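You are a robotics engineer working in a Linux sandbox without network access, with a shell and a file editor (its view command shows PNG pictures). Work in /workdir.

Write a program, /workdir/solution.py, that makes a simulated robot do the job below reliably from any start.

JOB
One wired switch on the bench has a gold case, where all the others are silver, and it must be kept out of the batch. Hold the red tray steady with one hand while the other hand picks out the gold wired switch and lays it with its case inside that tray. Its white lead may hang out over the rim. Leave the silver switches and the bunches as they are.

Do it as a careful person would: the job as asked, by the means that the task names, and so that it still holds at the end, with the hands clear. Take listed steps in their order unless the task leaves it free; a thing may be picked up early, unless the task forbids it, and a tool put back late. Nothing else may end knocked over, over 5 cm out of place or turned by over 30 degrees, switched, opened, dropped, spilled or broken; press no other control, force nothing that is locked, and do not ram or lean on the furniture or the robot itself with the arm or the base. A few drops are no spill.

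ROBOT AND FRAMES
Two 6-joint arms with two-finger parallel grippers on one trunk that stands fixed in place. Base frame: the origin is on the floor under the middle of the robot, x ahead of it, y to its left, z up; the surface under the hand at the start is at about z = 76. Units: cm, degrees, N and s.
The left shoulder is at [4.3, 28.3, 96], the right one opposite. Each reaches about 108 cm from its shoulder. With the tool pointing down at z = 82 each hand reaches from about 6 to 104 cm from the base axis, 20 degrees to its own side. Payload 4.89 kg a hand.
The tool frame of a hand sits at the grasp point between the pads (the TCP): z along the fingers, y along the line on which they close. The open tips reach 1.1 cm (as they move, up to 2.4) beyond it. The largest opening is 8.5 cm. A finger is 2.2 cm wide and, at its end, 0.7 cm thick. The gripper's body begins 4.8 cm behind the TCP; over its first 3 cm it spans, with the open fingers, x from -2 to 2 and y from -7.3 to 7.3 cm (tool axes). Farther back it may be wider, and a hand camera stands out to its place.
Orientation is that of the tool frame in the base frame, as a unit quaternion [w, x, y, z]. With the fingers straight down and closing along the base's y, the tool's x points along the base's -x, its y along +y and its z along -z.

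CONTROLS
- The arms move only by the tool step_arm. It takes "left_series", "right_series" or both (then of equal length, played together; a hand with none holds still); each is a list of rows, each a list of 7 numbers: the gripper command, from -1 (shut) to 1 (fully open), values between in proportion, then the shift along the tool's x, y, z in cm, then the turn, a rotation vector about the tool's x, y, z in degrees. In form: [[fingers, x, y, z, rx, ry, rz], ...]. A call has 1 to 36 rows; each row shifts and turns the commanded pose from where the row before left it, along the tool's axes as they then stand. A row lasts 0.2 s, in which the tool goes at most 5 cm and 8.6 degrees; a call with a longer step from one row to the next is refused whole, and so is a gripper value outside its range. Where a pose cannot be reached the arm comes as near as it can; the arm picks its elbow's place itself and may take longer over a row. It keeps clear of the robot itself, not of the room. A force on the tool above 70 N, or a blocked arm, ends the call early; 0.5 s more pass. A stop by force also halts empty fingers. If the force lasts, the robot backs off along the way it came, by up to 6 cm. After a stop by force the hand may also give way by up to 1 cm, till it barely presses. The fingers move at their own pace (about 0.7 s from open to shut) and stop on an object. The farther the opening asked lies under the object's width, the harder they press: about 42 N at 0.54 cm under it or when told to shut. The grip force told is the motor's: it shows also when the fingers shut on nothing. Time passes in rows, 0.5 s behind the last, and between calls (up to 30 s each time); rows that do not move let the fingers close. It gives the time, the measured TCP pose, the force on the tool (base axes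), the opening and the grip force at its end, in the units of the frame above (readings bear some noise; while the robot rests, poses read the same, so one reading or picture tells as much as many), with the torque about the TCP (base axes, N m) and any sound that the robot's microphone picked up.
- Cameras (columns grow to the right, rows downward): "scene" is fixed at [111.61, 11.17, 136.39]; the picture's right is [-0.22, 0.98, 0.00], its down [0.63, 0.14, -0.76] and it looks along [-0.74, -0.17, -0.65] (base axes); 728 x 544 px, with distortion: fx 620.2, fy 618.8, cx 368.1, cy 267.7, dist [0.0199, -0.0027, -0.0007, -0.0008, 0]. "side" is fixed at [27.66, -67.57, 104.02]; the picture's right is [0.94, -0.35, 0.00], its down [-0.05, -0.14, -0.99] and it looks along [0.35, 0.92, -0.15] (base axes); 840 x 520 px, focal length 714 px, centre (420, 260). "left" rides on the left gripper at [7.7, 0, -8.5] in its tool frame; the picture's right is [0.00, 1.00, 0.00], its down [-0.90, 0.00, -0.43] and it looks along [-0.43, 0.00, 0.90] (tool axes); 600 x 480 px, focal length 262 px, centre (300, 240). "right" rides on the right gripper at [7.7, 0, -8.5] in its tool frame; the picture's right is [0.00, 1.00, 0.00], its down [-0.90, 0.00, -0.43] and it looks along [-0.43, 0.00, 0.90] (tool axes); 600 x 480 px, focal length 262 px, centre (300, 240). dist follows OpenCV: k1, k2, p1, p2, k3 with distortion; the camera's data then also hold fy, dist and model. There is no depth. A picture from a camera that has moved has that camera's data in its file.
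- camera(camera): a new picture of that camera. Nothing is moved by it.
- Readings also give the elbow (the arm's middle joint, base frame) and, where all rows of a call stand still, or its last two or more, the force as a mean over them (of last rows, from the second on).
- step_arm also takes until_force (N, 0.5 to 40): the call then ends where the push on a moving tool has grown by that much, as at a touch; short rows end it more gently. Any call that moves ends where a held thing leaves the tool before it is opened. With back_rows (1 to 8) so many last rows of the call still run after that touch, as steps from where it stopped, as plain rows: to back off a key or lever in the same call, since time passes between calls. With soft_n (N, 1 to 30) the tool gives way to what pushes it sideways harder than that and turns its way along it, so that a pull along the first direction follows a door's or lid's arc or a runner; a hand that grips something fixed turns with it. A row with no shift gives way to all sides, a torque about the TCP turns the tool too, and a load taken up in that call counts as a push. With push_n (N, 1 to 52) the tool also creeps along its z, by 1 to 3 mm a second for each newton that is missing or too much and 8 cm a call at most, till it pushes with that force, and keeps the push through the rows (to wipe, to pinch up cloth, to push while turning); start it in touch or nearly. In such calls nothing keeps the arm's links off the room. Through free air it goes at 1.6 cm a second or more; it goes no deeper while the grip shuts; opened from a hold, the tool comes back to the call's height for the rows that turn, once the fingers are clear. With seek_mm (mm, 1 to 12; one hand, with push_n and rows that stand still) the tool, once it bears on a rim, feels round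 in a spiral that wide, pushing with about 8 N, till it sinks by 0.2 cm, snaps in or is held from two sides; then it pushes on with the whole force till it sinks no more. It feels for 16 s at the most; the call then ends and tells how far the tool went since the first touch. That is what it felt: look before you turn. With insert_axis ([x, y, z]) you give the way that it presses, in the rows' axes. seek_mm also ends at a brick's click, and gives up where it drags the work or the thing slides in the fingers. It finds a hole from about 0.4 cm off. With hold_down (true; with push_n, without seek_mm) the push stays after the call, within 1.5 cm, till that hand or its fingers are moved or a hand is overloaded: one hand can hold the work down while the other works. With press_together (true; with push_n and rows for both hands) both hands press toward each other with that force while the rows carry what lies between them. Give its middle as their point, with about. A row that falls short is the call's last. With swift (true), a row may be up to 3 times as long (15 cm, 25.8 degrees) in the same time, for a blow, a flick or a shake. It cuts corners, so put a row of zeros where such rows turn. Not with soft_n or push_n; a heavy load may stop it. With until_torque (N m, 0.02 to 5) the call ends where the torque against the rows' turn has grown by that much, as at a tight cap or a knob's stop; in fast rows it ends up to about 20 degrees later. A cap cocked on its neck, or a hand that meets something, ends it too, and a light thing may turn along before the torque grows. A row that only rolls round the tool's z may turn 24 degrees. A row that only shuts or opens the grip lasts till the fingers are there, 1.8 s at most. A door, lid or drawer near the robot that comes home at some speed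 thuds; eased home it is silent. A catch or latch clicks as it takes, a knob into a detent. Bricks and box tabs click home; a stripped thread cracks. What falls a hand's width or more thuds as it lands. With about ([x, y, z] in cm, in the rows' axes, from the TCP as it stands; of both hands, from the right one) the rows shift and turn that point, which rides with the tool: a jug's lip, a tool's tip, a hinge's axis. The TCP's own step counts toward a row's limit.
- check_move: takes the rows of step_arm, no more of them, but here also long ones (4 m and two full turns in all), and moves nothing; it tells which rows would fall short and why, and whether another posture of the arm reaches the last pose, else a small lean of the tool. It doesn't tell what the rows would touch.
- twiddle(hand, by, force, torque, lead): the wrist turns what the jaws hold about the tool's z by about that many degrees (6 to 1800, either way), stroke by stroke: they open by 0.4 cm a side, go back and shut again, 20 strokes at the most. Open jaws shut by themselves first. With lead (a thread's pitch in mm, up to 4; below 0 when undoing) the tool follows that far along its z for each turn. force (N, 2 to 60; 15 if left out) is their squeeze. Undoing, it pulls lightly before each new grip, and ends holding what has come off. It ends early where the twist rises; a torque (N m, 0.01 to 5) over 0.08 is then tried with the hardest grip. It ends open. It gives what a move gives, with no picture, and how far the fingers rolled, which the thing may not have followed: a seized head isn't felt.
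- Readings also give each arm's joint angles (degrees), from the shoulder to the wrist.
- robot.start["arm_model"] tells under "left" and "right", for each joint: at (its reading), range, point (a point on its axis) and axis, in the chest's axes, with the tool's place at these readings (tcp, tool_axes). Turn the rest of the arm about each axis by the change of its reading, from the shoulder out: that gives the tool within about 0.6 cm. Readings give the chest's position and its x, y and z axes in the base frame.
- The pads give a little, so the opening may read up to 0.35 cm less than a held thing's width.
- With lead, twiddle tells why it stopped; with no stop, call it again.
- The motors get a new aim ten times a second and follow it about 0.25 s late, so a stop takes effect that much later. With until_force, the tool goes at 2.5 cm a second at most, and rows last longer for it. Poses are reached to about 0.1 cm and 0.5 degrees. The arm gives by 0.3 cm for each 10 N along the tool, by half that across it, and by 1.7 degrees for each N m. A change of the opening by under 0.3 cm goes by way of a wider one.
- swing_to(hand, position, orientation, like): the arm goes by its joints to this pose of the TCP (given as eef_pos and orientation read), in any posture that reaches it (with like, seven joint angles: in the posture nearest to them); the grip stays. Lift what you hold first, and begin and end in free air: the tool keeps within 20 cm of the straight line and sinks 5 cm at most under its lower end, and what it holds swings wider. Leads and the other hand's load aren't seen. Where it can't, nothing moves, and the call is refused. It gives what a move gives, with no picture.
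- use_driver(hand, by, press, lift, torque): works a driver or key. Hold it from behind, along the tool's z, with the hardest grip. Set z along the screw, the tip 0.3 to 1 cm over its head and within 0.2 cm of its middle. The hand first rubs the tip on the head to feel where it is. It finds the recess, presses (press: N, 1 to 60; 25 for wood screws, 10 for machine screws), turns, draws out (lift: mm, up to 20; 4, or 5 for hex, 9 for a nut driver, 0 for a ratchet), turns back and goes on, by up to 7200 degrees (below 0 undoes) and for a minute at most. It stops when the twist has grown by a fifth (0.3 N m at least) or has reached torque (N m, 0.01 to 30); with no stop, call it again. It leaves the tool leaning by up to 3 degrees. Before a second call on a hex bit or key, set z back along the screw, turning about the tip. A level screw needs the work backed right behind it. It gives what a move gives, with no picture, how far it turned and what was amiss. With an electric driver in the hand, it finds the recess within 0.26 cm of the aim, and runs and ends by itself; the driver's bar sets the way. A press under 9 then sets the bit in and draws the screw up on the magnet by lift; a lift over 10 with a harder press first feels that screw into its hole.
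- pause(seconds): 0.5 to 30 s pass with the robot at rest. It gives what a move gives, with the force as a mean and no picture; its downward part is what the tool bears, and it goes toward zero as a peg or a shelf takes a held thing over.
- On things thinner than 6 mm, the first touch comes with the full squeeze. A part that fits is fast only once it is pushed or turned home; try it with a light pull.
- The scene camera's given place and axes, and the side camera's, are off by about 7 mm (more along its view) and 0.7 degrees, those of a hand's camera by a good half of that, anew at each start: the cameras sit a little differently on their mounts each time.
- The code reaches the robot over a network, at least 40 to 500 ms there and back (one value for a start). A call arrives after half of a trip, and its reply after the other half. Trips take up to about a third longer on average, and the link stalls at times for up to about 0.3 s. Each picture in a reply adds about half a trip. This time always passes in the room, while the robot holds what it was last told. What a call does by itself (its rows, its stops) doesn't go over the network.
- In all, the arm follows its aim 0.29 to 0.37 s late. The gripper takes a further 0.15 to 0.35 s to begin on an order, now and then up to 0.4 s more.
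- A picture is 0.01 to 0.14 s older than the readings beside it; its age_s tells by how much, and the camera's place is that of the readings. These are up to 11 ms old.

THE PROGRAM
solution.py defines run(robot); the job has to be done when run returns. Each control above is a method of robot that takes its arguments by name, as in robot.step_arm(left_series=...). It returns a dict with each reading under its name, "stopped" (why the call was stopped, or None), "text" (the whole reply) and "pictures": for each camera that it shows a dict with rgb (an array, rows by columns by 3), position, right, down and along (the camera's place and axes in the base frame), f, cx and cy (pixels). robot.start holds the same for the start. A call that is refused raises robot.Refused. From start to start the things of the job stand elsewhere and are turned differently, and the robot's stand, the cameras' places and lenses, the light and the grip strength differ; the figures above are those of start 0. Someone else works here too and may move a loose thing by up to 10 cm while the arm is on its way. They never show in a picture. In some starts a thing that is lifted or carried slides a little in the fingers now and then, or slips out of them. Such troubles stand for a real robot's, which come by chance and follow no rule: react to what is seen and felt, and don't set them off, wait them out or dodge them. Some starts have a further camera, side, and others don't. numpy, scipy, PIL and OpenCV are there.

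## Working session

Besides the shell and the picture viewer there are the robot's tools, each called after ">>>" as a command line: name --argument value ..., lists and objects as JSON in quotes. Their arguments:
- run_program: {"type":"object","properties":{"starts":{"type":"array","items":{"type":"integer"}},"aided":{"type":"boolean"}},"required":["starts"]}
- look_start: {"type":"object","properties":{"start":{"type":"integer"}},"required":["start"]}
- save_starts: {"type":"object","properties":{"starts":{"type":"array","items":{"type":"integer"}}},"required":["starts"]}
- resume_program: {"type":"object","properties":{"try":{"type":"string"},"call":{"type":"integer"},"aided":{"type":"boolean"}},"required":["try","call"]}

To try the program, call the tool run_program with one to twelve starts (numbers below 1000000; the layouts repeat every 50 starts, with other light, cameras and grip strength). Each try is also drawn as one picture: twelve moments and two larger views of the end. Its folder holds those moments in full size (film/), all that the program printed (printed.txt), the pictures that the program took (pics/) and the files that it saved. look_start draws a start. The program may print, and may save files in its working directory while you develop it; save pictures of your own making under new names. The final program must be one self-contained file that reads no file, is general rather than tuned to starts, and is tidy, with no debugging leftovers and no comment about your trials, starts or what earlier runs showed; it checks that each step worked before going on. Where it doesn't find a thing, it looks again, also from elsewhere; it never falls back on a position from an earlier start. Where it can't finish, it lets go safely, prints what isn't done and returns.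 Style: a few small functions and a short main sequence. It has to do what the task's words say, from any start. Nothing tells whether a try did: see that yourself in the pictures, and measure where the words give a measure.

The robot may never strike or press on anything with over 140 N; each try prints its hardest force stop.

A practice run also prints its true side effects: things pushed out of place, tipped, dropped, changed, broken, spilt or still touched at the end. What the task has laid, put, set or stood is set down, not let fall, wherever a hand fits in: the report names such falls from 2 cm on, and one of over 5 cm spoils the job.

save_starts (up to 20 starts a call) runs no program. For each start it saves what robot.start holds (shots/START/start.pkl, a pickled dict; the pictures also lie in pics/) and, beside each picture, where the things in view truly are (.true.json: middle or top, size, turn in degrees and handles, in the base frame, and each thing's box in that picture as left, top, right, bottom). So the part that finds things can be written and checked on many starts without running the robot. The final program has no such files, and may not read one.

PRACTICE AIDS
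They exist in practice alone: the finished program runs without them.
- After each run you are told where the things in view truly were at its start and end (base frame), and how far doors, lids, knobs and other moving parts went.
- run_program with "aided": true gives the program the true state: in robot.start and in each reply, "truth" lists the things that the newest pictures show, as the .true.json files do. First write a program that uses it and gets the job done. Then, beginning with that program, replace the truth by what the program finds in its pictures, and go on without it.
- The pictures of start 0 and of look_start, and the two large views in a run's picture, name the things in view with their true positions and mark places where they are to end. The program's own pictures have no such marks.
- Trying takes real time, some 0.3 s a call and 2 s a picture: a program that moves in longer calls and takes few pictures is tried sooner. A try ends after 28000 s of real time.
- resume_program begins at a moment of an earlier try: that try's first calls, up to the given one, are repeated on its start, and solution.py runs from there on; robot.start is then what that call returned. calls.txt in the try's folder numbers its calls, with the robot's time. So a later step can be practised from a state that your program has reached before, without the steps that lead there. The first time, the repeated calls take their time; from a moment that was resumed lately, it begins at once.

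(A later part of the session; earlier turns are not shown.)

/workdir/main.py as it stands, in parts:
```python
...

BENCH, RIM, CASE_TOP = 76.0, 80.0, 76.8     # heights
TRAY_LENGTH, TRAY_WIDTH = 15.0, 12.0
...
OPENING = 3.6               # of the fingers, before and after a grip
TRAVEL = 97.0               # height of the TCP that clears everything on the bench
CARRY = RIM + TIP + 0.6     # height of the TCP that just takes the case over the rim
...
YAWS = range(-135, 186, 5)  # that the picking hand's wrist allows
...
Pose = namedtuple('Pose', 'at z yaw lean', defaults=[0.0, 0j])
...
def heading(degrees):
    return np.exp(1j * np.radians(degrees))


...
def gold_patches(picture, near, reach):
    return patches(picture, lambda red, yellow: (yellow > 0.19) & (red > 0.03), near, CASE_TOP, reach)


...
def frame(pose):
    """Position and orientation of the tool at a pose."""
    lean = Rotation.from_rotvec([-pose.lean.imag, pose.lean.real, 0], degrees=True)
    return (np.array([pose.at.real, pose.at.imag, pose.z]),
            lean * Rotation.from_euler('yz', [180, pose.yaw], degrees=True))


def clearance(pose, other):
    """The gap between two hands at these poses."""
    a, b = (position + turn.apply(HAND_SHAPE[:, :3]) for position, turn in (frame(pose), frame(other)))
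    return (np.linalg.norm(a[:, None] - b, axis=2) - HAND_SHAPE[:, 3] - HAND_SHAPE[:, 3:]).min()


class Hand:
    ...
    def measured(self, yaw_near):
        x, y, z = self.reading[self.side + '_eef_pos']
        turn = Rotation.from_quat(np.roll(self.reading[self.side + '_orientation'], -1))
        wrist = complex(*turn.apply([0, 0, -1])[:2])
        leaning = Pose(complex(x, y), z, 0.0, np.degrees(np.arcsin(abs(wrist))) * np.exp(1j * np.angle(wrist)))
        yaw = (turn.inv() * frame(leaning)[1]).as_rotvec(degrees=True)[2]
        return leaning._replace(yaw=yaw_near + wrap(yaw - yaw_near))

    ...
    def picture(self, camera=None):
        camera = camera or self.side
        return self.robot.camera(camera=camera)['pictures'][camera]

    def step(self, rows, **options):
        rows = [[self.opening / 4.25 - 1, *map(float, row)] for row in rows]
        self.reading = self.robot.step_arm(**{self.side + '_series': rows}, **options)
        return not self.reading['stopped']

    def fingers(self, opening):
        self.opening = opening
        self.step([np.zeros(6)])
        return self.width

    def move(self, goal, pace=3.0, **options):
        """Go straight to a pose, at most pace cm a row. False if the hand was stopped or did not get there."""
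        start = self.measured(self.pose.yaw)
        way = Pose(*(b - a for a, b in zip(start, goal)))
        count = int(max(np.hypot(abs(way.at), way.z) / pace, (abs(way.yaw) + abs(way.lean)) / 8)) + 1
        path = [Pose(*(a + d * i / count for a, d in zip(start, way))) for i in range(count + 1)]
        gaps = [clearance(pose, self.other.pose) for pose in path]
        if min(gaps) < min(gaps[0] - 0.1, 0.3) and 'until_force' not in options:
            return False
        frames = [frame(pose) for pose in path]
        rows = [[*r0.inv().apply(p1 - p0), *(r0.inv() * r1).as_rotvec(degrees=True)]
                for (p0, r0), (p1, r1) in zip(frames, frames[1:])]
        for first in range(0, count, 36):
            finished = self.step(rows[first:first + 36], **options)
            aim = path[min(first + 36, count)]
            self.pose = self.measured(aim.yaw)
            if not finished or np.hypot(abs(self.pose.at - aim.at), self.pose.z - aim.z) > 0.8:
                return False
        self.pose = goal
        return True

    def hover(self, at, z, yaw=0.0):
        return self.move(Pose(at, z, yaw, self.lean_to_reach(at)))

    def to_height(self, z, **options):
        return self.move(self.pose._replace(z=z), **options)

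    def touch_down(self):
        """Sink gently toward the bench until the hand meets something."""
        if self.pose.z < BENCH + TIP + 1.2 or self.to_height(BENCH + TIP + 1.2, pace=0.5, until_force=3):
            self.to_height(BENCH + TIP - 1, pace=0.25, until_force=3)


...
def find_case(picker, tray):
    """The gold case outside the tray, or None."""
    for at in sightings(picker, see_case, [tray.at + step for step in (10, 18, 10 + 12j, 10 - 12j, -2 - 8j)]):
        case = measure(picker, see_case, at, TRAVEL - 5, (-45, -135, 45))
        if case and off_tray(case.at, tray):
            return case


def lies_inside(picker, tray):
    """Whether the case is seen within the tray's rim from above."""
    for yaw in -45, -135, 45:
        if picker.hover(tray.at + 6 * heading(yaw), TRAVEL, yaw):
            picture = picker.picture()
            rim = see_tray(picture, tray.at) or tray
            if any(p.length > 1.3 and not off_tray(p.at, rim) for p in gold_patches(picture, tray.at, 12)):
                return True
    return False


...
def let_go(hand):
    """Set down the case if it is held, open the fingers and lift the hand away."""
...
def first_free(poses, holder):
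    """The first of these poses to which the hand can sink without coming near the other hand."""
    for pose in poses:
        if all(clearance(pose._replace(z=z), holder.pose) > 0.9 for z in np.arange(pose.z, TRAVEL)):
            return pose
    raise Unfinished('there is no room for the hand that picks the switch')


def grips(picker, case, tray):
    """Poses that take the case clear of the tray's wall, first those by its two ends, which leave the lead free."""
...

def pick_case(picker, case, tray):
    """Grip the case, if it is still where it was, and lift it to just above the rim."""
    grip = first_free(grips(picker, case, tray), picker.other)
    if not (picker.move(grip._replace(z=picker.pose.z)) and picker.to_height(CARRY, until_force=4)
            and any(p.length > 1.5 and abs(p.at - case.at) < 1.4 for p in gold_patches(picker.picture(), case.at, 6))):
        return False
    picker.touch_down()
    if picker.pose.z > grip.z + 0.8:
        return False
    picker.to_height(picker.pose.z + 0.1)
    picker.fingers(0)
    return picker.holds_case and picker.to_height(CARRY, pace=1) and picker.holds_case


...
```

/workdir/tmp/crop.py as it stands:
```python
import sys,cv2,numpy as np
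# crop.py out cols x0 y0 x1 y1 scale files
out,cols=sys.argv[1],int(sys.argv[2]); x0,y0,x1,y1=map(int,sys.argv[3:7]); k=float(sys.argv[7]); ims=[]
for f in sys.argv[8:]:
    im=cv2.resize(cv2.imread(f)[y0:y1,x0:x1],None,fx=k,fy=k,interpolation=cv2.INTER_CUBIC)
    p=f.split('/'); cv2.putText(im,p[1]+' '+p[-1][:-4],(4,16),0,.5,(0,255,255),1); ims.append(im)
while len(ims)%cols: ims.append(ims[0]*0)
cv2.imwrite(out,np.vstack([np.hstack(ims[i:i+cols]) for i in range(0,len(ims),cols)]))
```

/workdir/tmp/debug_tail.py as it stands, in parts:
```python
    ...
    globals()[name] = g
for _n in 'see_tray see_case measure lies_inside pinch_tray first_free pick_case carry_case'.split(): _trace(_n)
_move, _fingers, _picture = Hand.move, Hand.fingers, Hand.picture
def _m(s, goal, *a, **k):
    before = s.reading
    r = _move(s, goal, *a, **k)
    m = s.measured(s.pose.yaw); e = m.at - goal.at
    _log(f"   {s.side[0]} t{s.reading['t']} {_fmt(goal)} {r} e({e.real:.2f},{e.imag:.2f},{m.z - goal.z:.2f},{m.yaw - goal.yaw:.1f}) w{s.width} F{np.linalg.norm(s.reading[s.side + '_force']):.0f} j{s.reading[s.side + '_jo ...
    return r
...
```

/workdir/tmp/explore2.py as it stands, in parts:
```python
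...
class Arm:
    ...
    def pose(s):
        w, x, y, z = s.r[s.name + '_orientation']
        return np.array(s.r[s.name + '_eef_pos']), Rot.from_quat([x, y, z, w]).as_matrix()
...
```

>>> resume_program --try "008_start9" --call 24 --aided true

```text
start 9: the program ran to its end; ended at 226 s after 71 calls; force stops 0; side effects: tray fail is still touched; picture: runs/015_start9/film.png
truly, at the start (base frame, cm): wired switch middle [76.7, 9.6, 76.4], turned -53.0 degrees; parts tray middle [56.3, 4.0, 78.0], turned -90.0 degrees; red parts tray top [56.3, 4.0, 76.3], turned -90.0 degrees; wired switch middle [62.8, -15.4, 87.0], turned -100.0 degrees; wired switch middle [63.1, -16.3, 86.2], turned -76.0 degrees; wired switch middle [64.6, -20.6, 85.8], turned -72.0 degrees; wired switch middle [68.6, -15.2, 85.7], turned -75.0 degrees; clear sleeve middle [69.1, 43.2, 76.1]; clear sleeve middle [69.4, 41.5, 76.1]; wired switch middle [65.6, -13.1, 82.6], turned -93.0 degrees; clear sleeve middle [70.5, 38.5, 76.1]; wired switch middle [64.7, -12.5, 81.6], turned -105.0 degrees; wired switch middle [70.1, -18.5, 85.8], turned -91.0 degrees; clear sleeve middle [67.1, 51.8, 76.1]; clear sleeve middle [69.6, 50.5, 76.1]; wired switch middle [70.6, -13.9, 84.9], turned -109.0 degrees
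truly, at the end (base frame, cm): wired switch middle [60.2, -0.6, 78.5], turned -22.0 degrees; parts tray middle [56.4, 4.1, 78.0], turned -89.0 degrees; red parts tray top [56.4, 4.1, 76.3], turned -89.0 degrees; wired switch middle [58.3, 13.3, 76.9], turned -63.0 degrees; wired switch middle [54.5, 16.7, 76.4], turned -68.0 degrees; wired switch middle [57.5, 16.1, 76.9], turned -60.0 degrees; wired switch middle [52.9, 19.5, 77.2], turned -148.0 degrees; wired switch middle [56.2, 19.9, 76.9], turned -65.0 degrees; wired switch middle [76.9, -4.1, 84.9], turned -93.0 degrees; wired switch middle [79.3, -3.9, 85.1], turned -96.0 degrees; wired switch middle [53.0, 22.7, 76.4], turned -89.0 degrees; switch lead middle [76.1, 3.6, 77.0]; wired switch middle [79.3, -6.8, 86.6], turned -88.0 degrees; switch lead middle [77.0, 13.9, 76.2]; wired switch middle [80.4, -6.3, 85.4], turned -113.0 degrees; switch lead middle [78.0, 14.8, 76.2]
0.01
```

```bash
cd /workdir && d=$(ls -d runs/*_start9 | tail -1) && python3 tmp/crop.py tmp/a.png 5 260 310 480 544 1.3 $(ls $d/pics/*.png | sort -V | tail -10)
```

```text
(no output)
```

View /workdir/tmp/a.png

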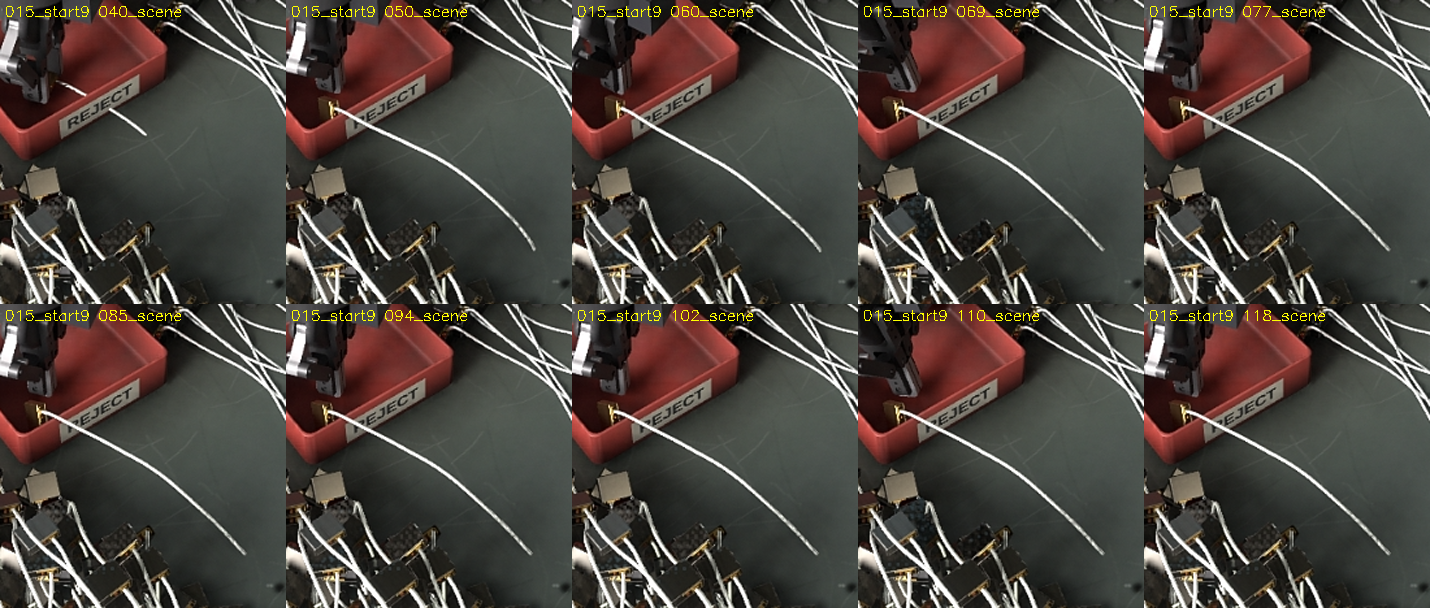

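```bash
cd /workdir && cat > tmp/probe_tail.py <<'E'

def run(robot):
    holder, picker = Hand(robot, 'left'), Hand(robot, 'right')
    holder.other, picker.other = picker, holder
    holder.opening = picker.opening = 0
    holder.pose = holder.measured(90)
    u=heading(35); P=57.17+1.99j
    slow=dict(pace=1.5, until_force=10); fast=dict(pace=1.5)
    down=dict(pace=.5, until_force=3)
    T=[(fast,fast,35,-15*u,0),(fast,fast,35,0j,0),(slow,dict(pace=3.5),35,0j,0),(slow,fast,35,0j,0),(slow,down,35,-15*u,0),(slow,down,20,0j,0),(slow,down,35,0j,1),(fast,down,35,0j,0),(slow,down,35,0j,0),(slow,down,35,0j,0)]
    for carry,desc,yaw,lean,wiggle in T:
        picker.move(Pose(76+9j, 82.9, 35))
        for at in P+9,P: picker.move(Pose(at, 82.9, 35), **carry)
        if wiggle: picker.step([[0,0,0,0,8,0],[0,0,0,0,-8,0]])
        picker.move(Pose(P,79.5,yaw,lean),**desc); picker.picture('scene')
        picker.move(Pose(P,84,yaw,lean),**down)
        picker.move(Pose(P,93,35,-20*u)); picker.move(Pose(76+9j,93,35,-10*u))
        print(picker.width, end=' ')
        if picker.width<1: break
E
cat main.py tmp/probe_tail.py > solution.py
```

```text
(no output)
```

>>> resume_program --try "008_start9" --call 24 --aided true

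```text
start 9: the program ran to its end; ended at 251 s after 81 calls; force stops 0; side effects: switch is still touched; tray fail is still touched; picture: runs/016_start9/film.png
truly, at the start (base frame, cm): wired switch middle [76.7, 9.6, 76.4], turned -53.0 degrees; parts tray middle [56.3, 4.0, 78.0], turned -90.0 degrees; red parts tray top [56.3, 4.0, 76.3], turned -90.0 degrees; wired switch middle [62.8, -15.4, 87.0], turned -100.0 degrees; wired switch middle [63.1, -16.3, 86.2], turned -76.0 degrees; wired switch middle [64.6, -20.6, 85.8], turned -72.0 degrees; wired switch middle [68.6, -15.2, 85.7], turned -75.0 degrees; clear sleeve middle [69.1, 43.2, 76.1]; clear sleeve middle [69.4, 41.5, 76.1]; wired switch middle [65.6, -13.1, 82.6], turned -93.0 degrees; clear sleeve middle [70.5, 38.5, 76.1]; wired switch middle [64.7, -12.5, 81.6], turned -105.0 degrees; wired switch middle [70.1, -18.5, 85.8], turned -91.0 degrees; clear sleeve middle [67.1, 51.8, 76.1]; clear sleeve middle [69.6, 50.5, 76.1]; wired switch middle [70.6, -13.9, 84.9], turned -109.0 degrees
truly, at the end (base frame, cm): wired switch middle [76.5, 9.2, 91.0], turned -55.0 degrees; parts tray middle [56.4, 4.1, 78.0], turned -89.0 degrees; red parts tray top [56.4, 4.1, 76.3], turned -89.0 degrees; wired switch middle [58.3, 13.3, 76.9], turned -63.0 degrees; wired switch middle [54.5, 16.7, 76.4], turned -68.0 degrees; wired switch middle [57.5, 16.1, 76.9], turned -60.0 degrees; wired switch middle [52.9, 19.5, 77.2], turned -148.0 degrees; wired switch middle [56.2, 19.9, 76.9], turned -65.0 degrees; switch lead middle [87.6, 8.7, 84.4]; wired switch middle [53.0, 22.7, 76.4], turned -89.0 degrees; wired switch middle [79.3, -3.8, 85.1], turned -95.0 degrees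; wired switch middle [76.9, -4.1, 84.9], turned -93.0 degrees; wired switch middle [79.3, -6.8, 86.6], turned -88.0 degrees; switch lead middle [77.0, 13.9, 76.2]; wired switch middle [80.4, -6.3, 85.4], turned -112.0 degrees; switch lead middle [78.0, 14.8, 76.2]
2.38 2.38 2.38 2.38 2.38 2.38 2.38 2.38 2.38 2.38
```

```bash
cd /workdir && d=$(ls -d runs/*_start9 | tail -1) && python3 tmp/crop.py tmp/a.png 5 260 310 480 544 1.3 $(ls $d/pics/*.png | sort -V | tail -10)
```

```text
(no output)
```

View /workdir/tmp/a.png

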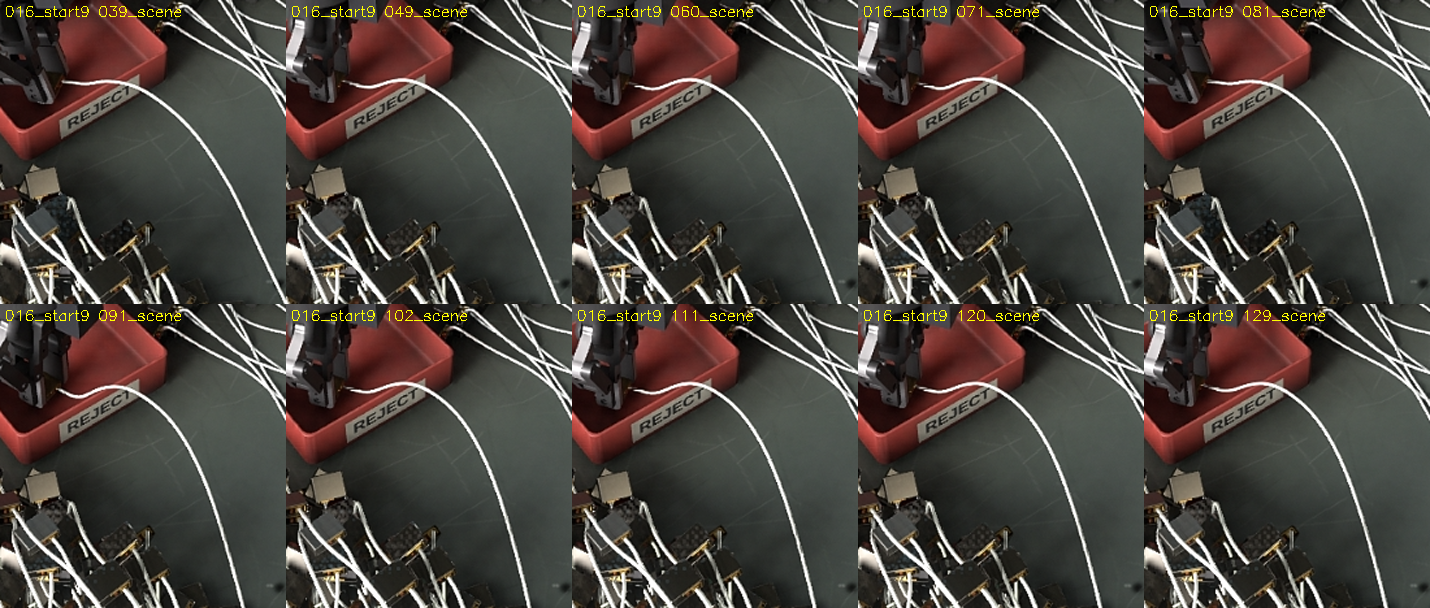

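```bash
cd /workdir && cat > tmp/probe_tail.py <<'E'

def run(robot):
    holder, picker = Hand(robot, 'left'), Hand(robot, 'right')
    holder.other, picker.other = picker, holder
    holder.opening = picker.opening = 0
    holder.pose = holder.measured(90)
    picker.pose=picker.measured(35)
    down=dict(pace=.5, until_force=3)
    z=np.zeros(6)
    def r(i,v): a=z.copy(); a[i]=v; return a
    T=[[],[r(1,1),r(1,-1)],[r(2,-1.5),r(2,1.5)],[r(5,4),r(5,-4)],[r(2,-3),r(2,3)],[r(5,8),r(5,-8)],[r(4,-8),r(4,8)],[r(4,-8)]*3+[r(4,8)]*3,[r(2,-3)]*2+[r(2,3)]*2,[r(2,-4)]*3+[r(2,4)]*3]
    P=picker.pose
    for rows in T:
        if rows: picker.step(rows)
        picker.move(P._replace(z=81.5),**down); picker.picture('scene')
        picker.move(P._replace(z=82.9),**down)
        print(picker.width, end=' ')
        if picker.width<1: break
E
cat main.py tmp/probe_tail.py > solution.py
```

```text
(no output)
```

>>> resume_program --try "008_start9" --call 26 --aided true

```text
start 9: the program ran to its end; ended at 112 s after 39 calls; force stops 0; side effects: switch is still touched; tray fail is still touched; picture: runs/017_start9/film.png
truly, at the start (base frame, cm): wired switch middle [76.7, 9.6, 76.4], turned -53.0 degrees; parts tray middle [56.3, 4.0, 78.0], turned -90.0 degrees; red parts tray top [56.3, 4.0, 76.3], turned -90.0 degrees; wired switch middle [62.8, -15.4, 87.0], turned -100.0 degrees; wired switch middle [63.1, -16.3, 86.2], turned -76.0 degrees; wired switch middle [64.6, -20.6, 85.8], turned -72.0 degrees; wired switch middle [68.6, -15.2, 85.7], turned -75.0 degrees; clear sleeve middle [69.1, 43.2, 76.1]; clear sleeve middle [69.4, 41.5, 76.1]; wired switch middle [65.6, -13.1, 82.6], turned -93.0 degrees; clear sleeve middle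 [70.5, 38.5, 76.1]; wired switch middle [64.7, -12.5, 81.6], turned -105.0 degrees; wired switch middle [70.1, -18.5, 85.8], turned -91.0 degrees; clear sleeve middle [67.1, 51.8, 76.1]; clear sleeve middle [69.6, 50.5, 76.1]; wired switch middle [70.6, -13.9, 84.9], turned -109.0 degrees
truly, at the end (base frame, cm): wired switch middle [56.9, 1.9, 80.8], turned -55.0 degrees; parts tray middle [56.4, 4.1, 78.0], turned -89.0 degrees; red parts tray top [56.4, 4.1, 76.3], turned -89.0 degrees; wired switch middle [58.3, 13.3, 76.9], turned -63.0 degrees; wired switch middle [54.5, 16.7, 76.4], turned -68.0 degrees; wired switch middle [57.5, 16.1, 76.9], turned -60.0 degrees; wired switch middle [52.9, 19.5, 77.2], turned -148.0 degrees; wired switch middle [56.2, 19.9, 76.9], turned -65.0 degrees; steel case middle [62.9, -8.6, 76.4], turned -60.0 degrees; steel case middle [60.9, -10.9, 76.9], turned -96.0 degrees; wired switch middle [67.9, -7.9, 81.9], turned -106.0 degrees; wired switch middle [69.9, -4.9, 80.2], turned -98.0 degrees; wired switch middle [68.1, -8.0, 81.1], turned -112.0 degrees; wired switch middle [53.0, 22.7, 76.4], turned -89.0 degrees; wired switch middle [64.7, -12.5, 81.6], turned -105.0 degrees; switch lead middle [72.9, 6.7, 78.3]
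2.38 2.38 2.38 2.38 2.38 2.38 2.38 2.38 2.38 2.38
```

```bash
cd /workdir && d=$(ls -d runs/*_start9 | tail -1) && python3 tmp/crop.py tmp/a.png 5 260 310 480 544 1.3 $(ls $d/pics/*.png | sort -V | tail -10)
```

```text
(no output)
```

View /workdir/tmp/a.png

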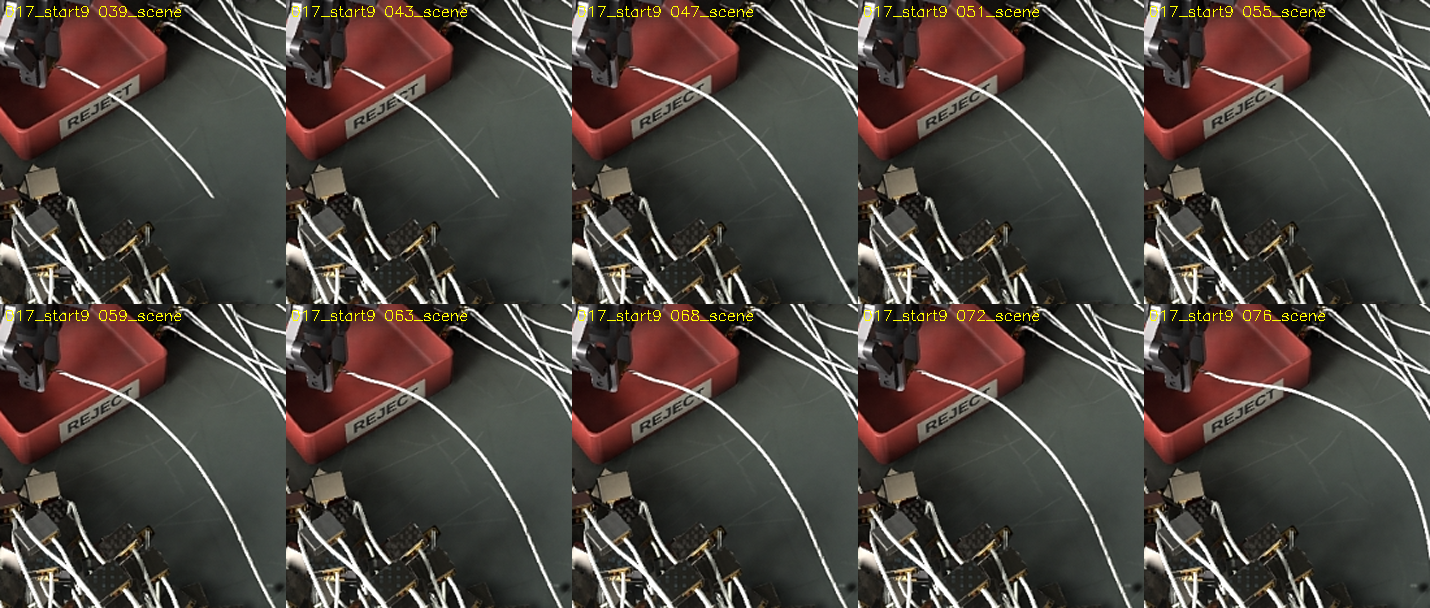

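```bash
cd /workdir && python3 - <<'E'
s=open('main.py').read()
a=s.index('    def move(self'); b=s.index('    def hover')
s=s[:a]+'''    def move(self, *goals, pace=3.0, **options):
        """Go straight from pose to pose, at most pace cm a row. False if the hand was stopped or did not get there."""
        path = [self.measured(self.pose.yaw)]
        for goal in goals:
            path += poses_between(path[-1], goal, pace)
        gaps = [clearance(pose, self.other.pose) for pose in path]
        if min(gaps) < min(gaps[0] - 0.1, 0.3) and 'until_force' not in options:
            return False
        frames = [frame(pose) for pose in path]
        rows = [[*r0.inv().apply(p1 - p0), *(r0.inv() * r1).as_rotvec(degrees=True)]
                for (p0, r0), (p1, r1) in zip(frames, frames[1:])]
        for first in range(0, len(rows), 36):
            finished = self.step(rows[first:first + 36], **options)
            aim = path[min(first + 36, len(rows))]
            self.pose = self.measured((path[first].yaw + aim.yaw) / 2)
            if not finished or np.hypot(abs(self.pose.at - aim.at), self.pose.z - aim.z) > 0.8:
                return False
        self.pose = goals[-1]
        return True

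'''+s[b:]
s=s.replace('''def clearance(pose, other):''','''def poses_between(start, goal, pace):
    """Even steps from one pose to another, the last of them the goal."""
    way = Pose(*(b - a for a, b in zip(start, goal)))
    count = int(max(np.hypot(abs(way.at), way.z) / pace, (abs(way.yaw) + abs(way.lean)) / 8)) + 1
    return [Pose(*(a + d * i / count for a, d in zip(start, way))) for i in range(1, count + 1)]


def clearance(pose, other):''')
a=s.index('def pick_case'); b=s.index('def run(robot)')
s=s[:a]+'''def grip_case(picker, case, tray):
    """Grip the case, if it is still where it was, with the fingertips just off the bench."""
    grip = first_free(grips(picker, case, tray), picker.other)
    if not (picker.move(grip._replace(z=picker.pose.z)) and picker.to_height(CARRY, until_force=4)
            and any(p.length > 1.5 and abs(p.at - case.at) < 1.4 for p in gold_patches(picker.picture(), case.at, 6))):
        return False
    picker.touch_down()
    if picker.pose.z > grip.z + 0.8:
        return False
    picker.to_height(picker.pose.z + 0.1)
    picker.fingers(0)
    return picker.holds_case


def lay_case(picker, tray):
    """Take the case in over the far wall and down to the floor in one sweep, so that the lead drapes over the rim."""
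    ahead = heading(tray.yaw)
    at, z = tray.at + (0.8 - 2.2j) * ahead, picker.pose.z + TRAY_FLOOR - BENCH
    least_turned = sorted(YAWS, key=lambda yaw: abs(yaw - picker.pose.yaw))
    place = first_free((Pose(at, z, yaw) for yaw in least_turned), picker.other)
    above = place._replace(z=CARRY)
    if (picker.to_height(CARRY, pace=2) and picker.holds_case
            and picker.move(above._replace(at=at + 9 * ahead), above, place, pace=2)):
        picker.fingers(OPENING)


def put_case_in_tray(picker, tray):
    for _ in range(6):
        case = find_case(picker, tray)
        if not case:
            return
        gripped = grip_case(picker, case, tray)
        if gripped:
            lay_case(picker, tray)
        let_go(picker)
        if gripped and lies_inside(picker, tray):
            return


'''+s[b:]
s=s.replace("BENCH, RIM, CASE_TOP = 76.0, 80.0, 76.8     # heights","BENCH, TRAY_FLOOR, CASE_TOP, RIM = 76.0, 76.3, 76.8, 80.0   # heights")
s=s.replace('''    for yaw in -45, -135, 45:
        if picker.hover(tray.at + 6 * heading(yaw), TRAVEL, yaw):''','''    for yaw, ahead in (-45, 6), (-135, 1), (0, 1):
        if picker.hover(tray.at + ahead * heading(yaw), TRAVEL, yaw):''')
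open('main.py','w').write(s)
t=open('tmp/debug_tail.py').read()
t=t.replace('pick_case carry_case','grip_case lay_case').replace("def _m(s, goal, *a, **k):\n    before = s.reading\n    r = _move(s, goal, *a, **k)","def _m(s, *a, **k):\n    before = s.reading; goal = a[-1]\n    r = _move(s, *a, **k)")
open('tmp/debug_tail.py','w').write(t)
E
cat main.py tmp/debug_tail.py > solution.py && python3 -c "import solution" && rm -f log.txt
cat > tmp/rep.sh <<'E'
#!/bin/bash
# summary of the newest batch: last hand picture of each try and the key log lines
cd /workdir; n=${1:-$(ls runs | tail -1 | cut -c1-3)}
python3 tmp/crop.py tmp/a.png 4 140 0 500 290 1.05 $(for d in runs/${n}_*; do ls $d/pics/*_right.png | sort -V | tail -1; done)
for d in runs/${n}_*; do echo "$d: $(grep -h '^\* \(pinch\|grip_case\|lies\|measure None\)' $d/log.txt | sed 's/^\* //; s/_tray//; s/_case//; s/_inside//' | tr -s ' \n' ' ')"; grep -h "False e(" $d/log.txt | grep -v "77.30 yaw" | cut -c1-220; done
E
chmod +x tmp/rep.sh
```

```text
(no output)
```

>>> run_program --starts '[9,27,8,59,77,58,13,4]' --aided true

```text
start 9: the program ran to its end; ended at 88 s after 41 calls; force stops 0; side effects: none; picture: runs/018_start9/film.png
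truly, at the start (base frame, cm): wired switch middle [76.7, 9.6, 76.4], turned -53.0 degrees; parts tray middle [56.3, 4.0, 78.0], turned -90.0 degrees; red parts tray top [56.3, 4.0, 76.3], turned -90.0 degrees; wired switch middle [62.8, -15.4, 87.0], turned -100.0 degrees; wired switch middle [63.1, -16.3, 86.2], turned -76.0 degrees; wired switch middle [64.6, -20.6, 85.8], turned -72.0 degrees; wired switch middle [68.6, -15.2, 85.7], turned -75.0 degrees; clear sleeve middle [69.1, 43.2, 76.1]; clear sleeve middle [69.4, 41.5, 76.1]; wired switch middle [65.6, -13.1, 82.6], turned -93.0 degrees; clear sleeve middle [70.5, 38.5, 76.1]; wired switch middle [64.7, -12.5, 81.6], turned -105.0 degrees; wired switch middle [70.1, -18.5, 85.8], turned -91.0 degrees; clear sleeve middle [67.1, 51.8, 76.1]; clear sleeve middle [69.6, 50.5, 76.1]; wired switch middle [70.6, -13.9, 84.9], turned -109.0 degrees
truly, at the end (base frame, cm): wired switch middle [56.7, 1.6, 77.1], turned -44.0 degrees; parts tray middle [56.4, 4.0, 78.0], turned -90.0 degrees; red parts tray top [56.4, 4.0, 76.3], turned -90.0 degrees; wired switch middle [61.4, -30.1, 84.3], turned -47.0 degrees; wired switch middle [64.6, -20.6, 85.8], turned -72.0 degrees; wired switch middle [63.2, -16.2, 86.2], turned -76.0 degrees; wired switch middle [62.8, -15.4, 87.0], turned -100.0 degrees; wired switch middle [62.7, -25.0, 80.5], turned -159.0 degrees; wired switch middle [70.1, -18.5, 85.8], turned -91.0 degrees; wired switch middle [68.6, -15.2, 85.7], turned -75.0 degrees; white sleeve bunch middle [77.5, -29.2, 82.2], turned -87.0 degrees; switch bunch middle [76.3, -24.1, 82.1], turned -90.0 degrees; wired switch middle [58.8, 23.8, 77.2], turned -153.0 degrees; wired switch middle [52.4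, 29.3, 76.9], turned -103.0 degrees; steel case middle [56.7, -26.9, 76.4], turned -110.0 degrees; wired switch middle [61.0, -18.7, 78.9], turned -81.0 degrees
The gold switch lies with its case in the red tray.

start 27: the program ran to its end; ended at 80 s after 45 calls; force stops 0; side effects: none; picture: runs/018_start27/film.png
truly, at the start (base frame, cm): wired switch middle [66.4, 0.6, 76.4], turned -81.0 degrees; parts tray middle [56.2, -6.0, 78.0], turned -90.0 degrees; red parts tray top [56.2, -6.0, 76.3], turned -90.0 degrees; wired switch middle [62.8, -25.4, 87.0], turned -100.0 degrees; wired switch middle [63.1, -26.3, 86.2], turned -76.0 degrees; wired switch middle [64.6, -30.6, 85.8], turned -72.0 degrees; wired switch middle [68.6, -25.2, 85.7], turned -75.0 degrees; wired switch middle [65.6, -23.1, 82.6], turned -93.0 degrees; wired switch middle [64.7, -22.5, 81.6], turned -105.0 degrees; wired switch middle [70.1, -28.5, 85.8], turned -91.0 degrees; wired switch middle [70.6, -23.9, 84.9], turned -109.0 degrees; wired switch middle [71.5, -22.4, 84.3], turned -88.0 degrees; wired switch middle [67.9, -17.9, 81.9], turned -106.0 degrees; wired switch middle [61.0, -28.7, 78.9], turned -81.0 degrees; wired switch middle [68.0, -18.0, 81.1], turned -112.0 degrees; wired switch middle [73.0, -18.0, 85.0], turned -87.0 degrees
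truly, at the end (base frame, cm): wired switch middle [56.7, -8.0, 77.1], turned -80.0 degrees; parts tray middle [56.3, -6.0, 78.0], turned -90.0 degrees; red parts tray top [56.3, -6.0, 76.3], turned -90.0 degrees; wired switch middle [62.8, -25.4, 87.0], turned -101.0 degrees; wired switch middle [64.6, -30.7, 85.8], turned -72.0 degrees; wired switch middle [63.2, -26.3, 86.2], turned -75.0 degrees; wired switch middle [70.1, -28.5, 85.8], turned -90.0 degrees; wired switch middle [61.4, -40.1, 84.3], turned -47.0 degrees; wired switch middle [68.6, -25.2, 85.6], turned -75.0 degrees; wired switch middle [70.6, -23.9, 84.9], turned -109.0 degrees; wired switch middle [62.7, -35.0, 80.5], turned -159.0 degrees; wired switch middle [65.6, -23.1, 82.6], turned -93.0 degrees; wired switch middle [64.6, -22.5, 81.6], turned -105.0 degrees; wired switch middle [71.5, -22.4, 84.3], turned -88.0 degrees; wired switch middle [61.1, -28.7, 78.9], turned -81.0 degrees; switch lead middle [75.4, -29.1, 84.1]
The gold switch lies with its case in the red tray.

start 8: the program ran to its end; ended at 75 s after 43 calls; force stops 0; side effects: none; picture: runs/018_start8/film.png
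truly, at the start (base frame, cm): wired switch middle [72.3, 10.9, 76.4], turned 172.0 degrees; parts tray middle [56.3, 4.0, 78.0], turned -90.0 degrees; red parts tray top [56.3, 4.0, 76.3], turned -90.0 degrees; wired switch middle [62.8, -15.4, 87.0], turned -100.0 degrees; wired switch middle [63.1, -16.3, 86.2], turned -76.0 degrees; wired switch middle [64.6, -20.6, 85.8], turned -72.0 degrees; wired switch middle [68.6, -15.2, 85.7], turned -75.0 degrees; wired switch middle [70.1, -18.5, 85.8], turned -91.0 degrees; wired switch middle [70.6, -13.9, 84.9], turned -109.0 degrees; wired switch middle [71.5, -12.4, 84.3], turned -88.0 degrees; wired switch middle [65.6, -13.1, 82.6], turned -93.0 degrees; switch lead middle [75.4, -19.1, 84.1]; switch lead middle [76.4, -17.8, 84.5]; wired switch middle [64.7, -12.5, 81.6], turned -105.0 degrees; wired switch middle [73.0, -8.0, 85.0], turned -87.0 degrees; wired switch middle [61.4, -30.1, 84.3], turned -47.0 degrees
truly, at the end (base frame, cm): wired switch middle [57.0, 2.8, 76.9], turned 177.0 degrees; parts tray middle [56.1, 4.0, 78.0], turned -90.0 degrees; red parts tray top [56.1, 4.0, 76.3], turned -90.0 degrees; wired switch middle [61.4, -30.2, 84.2], turned -46.0 degrees; wired switch middle [64.6, -20.7, 85.8], turned -73.0 degrees; wired switch middle [63.2, -16.3, 86.2], turned -75.0 degrees; wired switch middle [62.8, -15.4, 87.0], turned -101.0 degrees; wired switch middle [62.7, -25.0, 80.5], turned -160.0 degrees; wired switch middle [70.1, -18.5, 85.8], turned -90.0 degrees; white sleeve bunch middle [77.5, -29.2, 82.2], turned -88.0 degrees; wired switch middle [68.6, -15.2, 85.6], turned -75.0 degrees; switch bunch middle [76.4, -24.1, 82.1], turned -90.0 degrees; wired switch middle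 [58.8, 23.8, 77.2], turned -153.0 degrees; wired switch middle [52.4, 29.3, 76.9], turned -103.0 degrees; steel case middle [56.7, -26.9, 76.4], turned -110.0 degrees; wired switch middle [61.1, -18.7, 78.9], turned -81.0 degrees
The gold switch lies with its case in the red tray.

start 59: the program ran to its end; ended at 91 s after 43 calls; force stops 0; side effects: none; picture: runs/018_start59/film.png
truly, at the start (base frame, cm): wired switch middle [76.7, 9.6, 76.4], turned -53.0 degrees; parts tray middle [56.3, 4.0, 78.0], turned -90.0 degrees; red parts tray top [56.3, 4.0, 76.3], turned -90.0 degrees; wired switch middle [62.8, -15.4, 87.0], turned -100.0 degrees; wired switch middle [63.1, -16.3, 86.2], turned -76.0 degrees; wired switch middle [68.6, -15.2, 85.7], turned -75.0 degrees; wired switch middle [64.6, -20.6, 85.8], turned -72.0 degrees; wired switch middle [70.1, -18.5, 85.8], turned -91.0 degrees; wired switch middle [70.6, -13.9, 84.9], turned -109.0 degrees; wired switch middle [65.6, -13.1, 82.6], turned -93.0 degrees; wired switch middle [71.5, -12.4, 84.3], turned -88.0 degrees; wired switch middle [64.7, -12.5, 81.6], turned -105.0 degrees; wired switch middle [73.0, -8.0, 85.0], turned -87.0 degrees; wired switch middle [67.9, -7.9, 81.9], turned -106.0 degrees; wired switch middle [74.4, -8.6, 84.3], turned -117.0 degrees; wired switch middle [68.0, -8.0, 81.1], turned -112.0 degrees
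truly, at the end (base frame, cm): wired switch middle [56.5, 1.5, 77.1], turned -45.0 degrees; parts tray middle [56.3, 4.1, 78.0], turned -90.0 degrees; red parts tray top [56.3, 4.1, 76.3], turned -90.0 degrees; wired switch middle [61.4, -30.1, 84.3], turned -47.0 degrees; wired switch middle [64.6, -20.6, 85.8], turned -72.0 degrees; wired switch middle [63.2, -16.2, 86.2], turned -76.0 degrees; wired switch middle [62.8, -15.4, 87.0], turned -100.0 degrees; wired switch middle [62.7, -25.0, 80.5], turned -159.0 degrees; wired switch middle [70.1, -18.5, 85.8], turned -91.0 degrees; white sleeve bunch middle [77.5, -29.2, 82.2], turned -87.0 degrees; wired switch middle [68.6, -15.2, 85.7], turned -75.0 degrees; switch bunch middle [76.3, -24.1, 82.1], turned -90.0 degrees; wired switch middle [58.8, 23.8, 77.2], turned -153.0 degrees; wired switch middle [52.4, 29.3, 76.9], turned -103.0 degrees; steel case middle [56.7, -26.9, 76.4], turned -110.0 degrees; wired switch middle [61.0, -18.7, 78.9], turned -81.0 degrees
The gold switch lies with its case in the red tray.

start 77: the program ran to its end; ended at 78 s after 41 calls; force stops 0; side effects: none; picture: runs/018_start77/film.png
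truly, at the start (base frame, cm): wired switch middle [66.4, 0.6, 76.4], turned -81.0 degrees; parts tray middle [56.2, -6.0, 78.0], turned -90.0 degrees; red parts tray top [56.2, -6.0, 76.3], turned -90.0 degrees; wired switch middle [62.8, -25.4, 87.0], turned -100.0 degrees; wired switch middle [63.1, -26.3, 86.2], turned -76.0 degrees; wired switch middle [64.6, -30.6, 85.8], turned -72.0 degrees; wired switch middle [68.6, -25.2, 85.7], turned -75.0 degrees; wired switch middle [70.1, -28.5, 85.8], turned -91.0 degrees; wired switch middle [70.6, -23.9, 84.9], turned -109.0 degrees; wired switch middle [65.6, -23.1, 82.6], turned -93.0 degrees; wired switch middle [64.7, -22.5, 81.6], turned -105.0 degrees; wired switch middle [71.5, -22.4, 84.3], turned -88.0 degrees; wired switch middle [73.0, -18.0, 85.0], turned -87.0 degrees; wired switch middle [67.9, -17.9, 81.9], turned -106.0 degrees; wired switch middle [61.0, -28.7, 78.9], turned -81.0 degrees; switch lead middle [75.4, -29.1, 84.1]
truly, at the end (base frame, cm): wired switch middle [56.7, -8.0, 77.1], turned -79.0 degrees; parts tray middle [56.2, -6.0, 78.0], turned -90.0 degrees; red parts tray top [56.2, -6.0, 76.3], turned -90.0 degrees; wired switch middle [62.8, -25.4, 87.0], turned -101.0 degrees; wired switch middle [64.6, -30.7, 85.8], turned -72.0 degrees; wired switch middle [63.2, -26.3, 86.2], turned -76.0 degrees; wired switch middle [70.1, -28.5, 85.8], turned -91.0 degrees; wired switch middle [61.4, -40.1, 84.2], turned -47.0 degrees; wired switch middle [68.6, -25.2, 85.7], turned -75.0 degrees; wired switch middle [70.6, -23.9, 84.9], turned -109.0 degrees; wired switch middle [62.7, -35.0, 80.5], turned -159.0 degrees; wired switch middle [65.6, -23.1, 82.6], turned -93.0 degrees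; wired switch middle [64.7, -22.5, 81.6], turned -105.0 degrees; wired switch middle [71.5, -22.4, 84.3], turned -88.0 degrees; wired switch middle [61.1, -28.7, 78.9], turned -81.0 degrees; switch lead middle [75.4, -29.1, 84.1]
The gold switch lies with its case in the red tray.

start 58: the program ran to its end; ended at 81 s after 41 calls; force stops 0; side effects: none; picture: runs/018_start58/film.png
truly, at the start (base frame, cm): wired switch middle [72.3, 10.9, 76.4], turned 172.0 degrees; parts tray middle [56.3, 4.0, 78.0], turned -90.0 degrees; red parts tray top [56.3, 4.0, 76.3], turned -90.0 degrees; wired switch middle [62.8, -15.4, 87.0], turned -100.0 degrees; wired switch middle [63.1, -16.3, 86.2], turned -76.0 degrees; wired switch middle [64.6, -20.6, 85.8], turned -72.0 degrees; wired switch middle [68.6, -15.2, 85.7], turned -75.0 degrees; wired switch middle [61.4, -30.1, 84.3], turned -47.0 degrees; wired switch middle [70.1, -18.5, 85.8], turned -91.0 degrees; wired switch middle [65.6, -13.1, 82.6], turned -93.0 degrees; wired switch middle [70.6, -13.9, 84.9], turned -109.0 degrees; wired switch middle [62.7, -25.0, 80.5], turned -159.0 degrees; wired switch middle [64.7, -12.5, 81.6], turned -105.0 degrees; wired switch middle [61.0, -18.7, 78.9], turned -81.0 degrees; wired switch middle [71.5, -12.4, 84.3], turned -88.0 degrees; clear sleeve middle [70.5, 38.5, 76.1]
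truly, at the end (base frame, cm): wired switch middle [56.9, 2.9, 76.9], turned 175.0 degrees; parts tray middle [56.3, 4.0, 78.0], turned -90.0 degrees; red parts tray top [56.3, 4.0, 76.3], turned -90.0 degrees; wired switch middle [61.4, -30.1, 84.2], turned -47.0 degrees; wired switch middle [64.6, -20.7, 85.8], turned -73.0 degrees; wired switch middle [63.2, -16.3, 86.2], turned -75.0 degrees; wired switch middle [62.8, -15.4, 87.0], turned -101.0 degrees; wired switch middle [62.7, -25.0, 80.5], turned -159.0 degrees; wired switch middle [70.1, -18.5, 85.8], turned -90.0 degrees; white sleeve bunch middle [77.5, -29.2, 82.2], turned -88.0 degrees; wired switch middle [68.6, -15.2, 85.6], turned -75.0 degrees; switch bunch middle [76.4, -24.1, 82.1], turned -90.0 degrees; steel case middle [56.7, -26.9, 76.4], turned -110.0 degrees; wired switch middle [58.8, 23.8, 77.2], turned -153.0 degrees; wired switch middle [52.4, 29.3, 76.9], turned -103.0 degrees; wired switch middle [61.2, -18.7, 78.9], turned -81.0 degrees
The gold switch lies with its case in the red tray.

start 13: the program ran to its end; ended at 70 s after 42 calls; force stops 0; side effects: wired switch was let fall 3 cm into its place; picture: runs/018_start13/film.png
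truly, at the start (base frame, cm): wired switch middle [70.2, 9.8, 76.4], turned 18.0 degrees; parts tray middle [61.3, 4.0, 78.0], turned -90.0 degrees; red parts tray top [61.3, 4.0, 76.3], turned -90.0 degrees; wired switch middle [67.8, -15.4, 87.0], turned -100.0 degrees; wired switch middle [68.1, -16.3, 86.2], turned -76.0 degrees; wired switch middle [69.6, -20.6, 85.8], turned -72.0 degrees; wired switch middle [66.4, -30.1, 84.3], turned -47.0 degrees; wired switch middle [73.6, -15.2, 85.7], turned -75.0 degrees; wired switch middle [75.1, -18.5, 85.8], turned -91.0 degrees; wired switch middle [67.7, -25.0, 80.5], turned -159.0 degrees; wired switch middle [70.6, -13.1, 82.6], turned -93.0 degrees; wired switch middle [66.0, -18.7, 78.9], turned -81.0 degrees; wired switch middle [69.7, -12.5, 81.6], turned -105.0 degrees; wired switch middle [75.6, -13.9, 84.9], turned -109.0 degrees; steel case middle [61.7, -26.9, 76.4], turned -110.0 degrees; steel case middle [63.3, -18.7, 76.4], turned -106.0 degrees
truly, at the end (base frame, cm): wired switch middle [65.8, 3.7, 77.6], turned 178.0 degrees; parts tray middle [61.1, 4.0, 78.0], turned -90.0 degrees; red parts tray top [61.1, 4.0, 76.3], turned -90.0 degrees; wired switch middle [66.4, -30.1, 84.3], turned -47.0 degrees; wired switch middle [69.6, -20.6, 85.8], turned -72.0 degrees; wired switch middle [67.8, -15.4, 87.0], turned -100.0 degrees; wired switch middle [68.2, -16.2, 86.2], turned -76.0 degrees; wired switch middle [67.7, -25.0, 80.5], turned -159.0 degrees; wired switch middle [57.4, 29.3, 76.9], turned -103.0 degrees; wired switch middle [75.1, -18.5, 85.8], turned -91.0 degrees; steel case middle [61.7, -26.9, 76.4], turned -110.0 degrees; wired switch middle [63.8, 23.8, 77.2], turned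 -153.0 degrees; wired switch middle [73.6, -15.2, 85.7], turned -75.0 degrees; wired switch middle [66.0, -18.7, 78.9], turned -81.0 degrees; wired switch middle [58.0, 22.7, 76.4], turned -89.0 degrees; wired switch middle [57.9, 19.5, 77.2], turned -148.0 degrees
The gold switch lies with its case in the red tray.

start 4: the program ran to its end; ended at 69 s after 41 calls; force stops 0; side effects: none; picture: runs/018_start4/film.png
truly, at the start (base frame, cm): wired switch middle [69.3, -4.8, 76.4], turned -122.0 degrees; parts tray middle [56.2, -6.0, 78.0], turned -90.0 degrees; red parts tray top [56.2, -6.0, 76.3], turned -90.0 degrees; wired switch middle [62.7, -25.4, 87.0], turned -100.0 degrees; wired switch middle [63.1, -26.3, 86.2], turned -76.0 degrees; wired switch middle [64.6, -30.6, 85.8], turned -72.0 degrees; wired switch middle [68.6, -25.2, 85.7], turned -75.0 degrees; wired switch middle [70.1, -28.5, 85.8], turned -91.0 degrees; wired switch middle [65.6, -23.1, 82.6], turned -93.0 degrees; wired switch middle [70.6, -23.9, 84.9], turned -109.0 degrees; wired switch middle [64.7, -22.5, 81.6], turned -105.0 degrees; wired switch middle [71.5, -22.4, 84.3], turned -88.0 degrees; wired switch middle [58.8, 13.8, 77.2], turned -153.0 degrees; wired switch middle [67.9, -17.9, 81.9], turned -106.0 degrees; wired switch middle [73.0, -18.0, 84.9], turned -87.0 degrees; wired switch middle [61.4, -40.1, 84.3], turned -47.0 degrees
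truly, at the end (base frame, cm): wired switch middle [56.1, -7.6, 76.9], turned -106.0 degrees; parts tray middle [56.2, -5.8, 78.0], turned -89.0 degrees; red parts tray top [56.2, -5.8, 76.3], turned -89.0 degrees; wired switch middle [62.8, -25.4, 87.0], turned -100.0 degrees; wired switch middle [64.6, -30.7, 85.8], turned -73.0 degrees; wired switch middle [63.2, -26.3, 86.2], turned -75.0 degrees; wired switch middle [70.1, -28.5, 85.8], turned -90.0 degrees; wired switch middle [61.4, -40.1, 84.2], turned -47.0 degrees; wired switch middle [68.6, -25.2, 85.6], turned -75.0 degrees; wired switch middle [70.6, -23.9, 84.9], turned -109.0 degrees; wired switch middle [62.7, -35.0, 80.5], turned -159.0 degrees; wired switch middle [65.6, -23.1, 82.6], turned -93.0 degrees; wired switch middle [64.6, -22.5, 81.6], turned -105.0 degrees; wired switch middle [71.5, -22.4, 84.3], turned -88.0 degrees; wired switch middle [61.2, -28.7, 78.9], turned -81.0 degrees; switch lead middle [75.4, -29.1, 84.1]
The gold switch lies with its case in the red tray.
```

```bash
/workdir/tmp/rep.sh
```

```text
runs/018_start13: pinch True grip True lies True lies True 
   r t43.9 (61.94,1.97,78.94 yaw-85 lean0) False e(0.62,0.11,4.00,-0.1) w0.03 F0 j112 stopped in row 12 (right hand): the held thing left the tool
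runs/018_start27: pinch True grip True lies True lies True 
runs/018_start4: pinch True grip True lies True lies True 
runs/018_start58: pinch True grip True lies True lies True 
runs/018_start59: pinch True grip True lies True lies True 
runs/018_start77: pinch True grip True lies True lies True 
runs/018_start8: pinch True grip True lies True lies True 
runs/018_start9: pinch True grip True lies True lies True 
```

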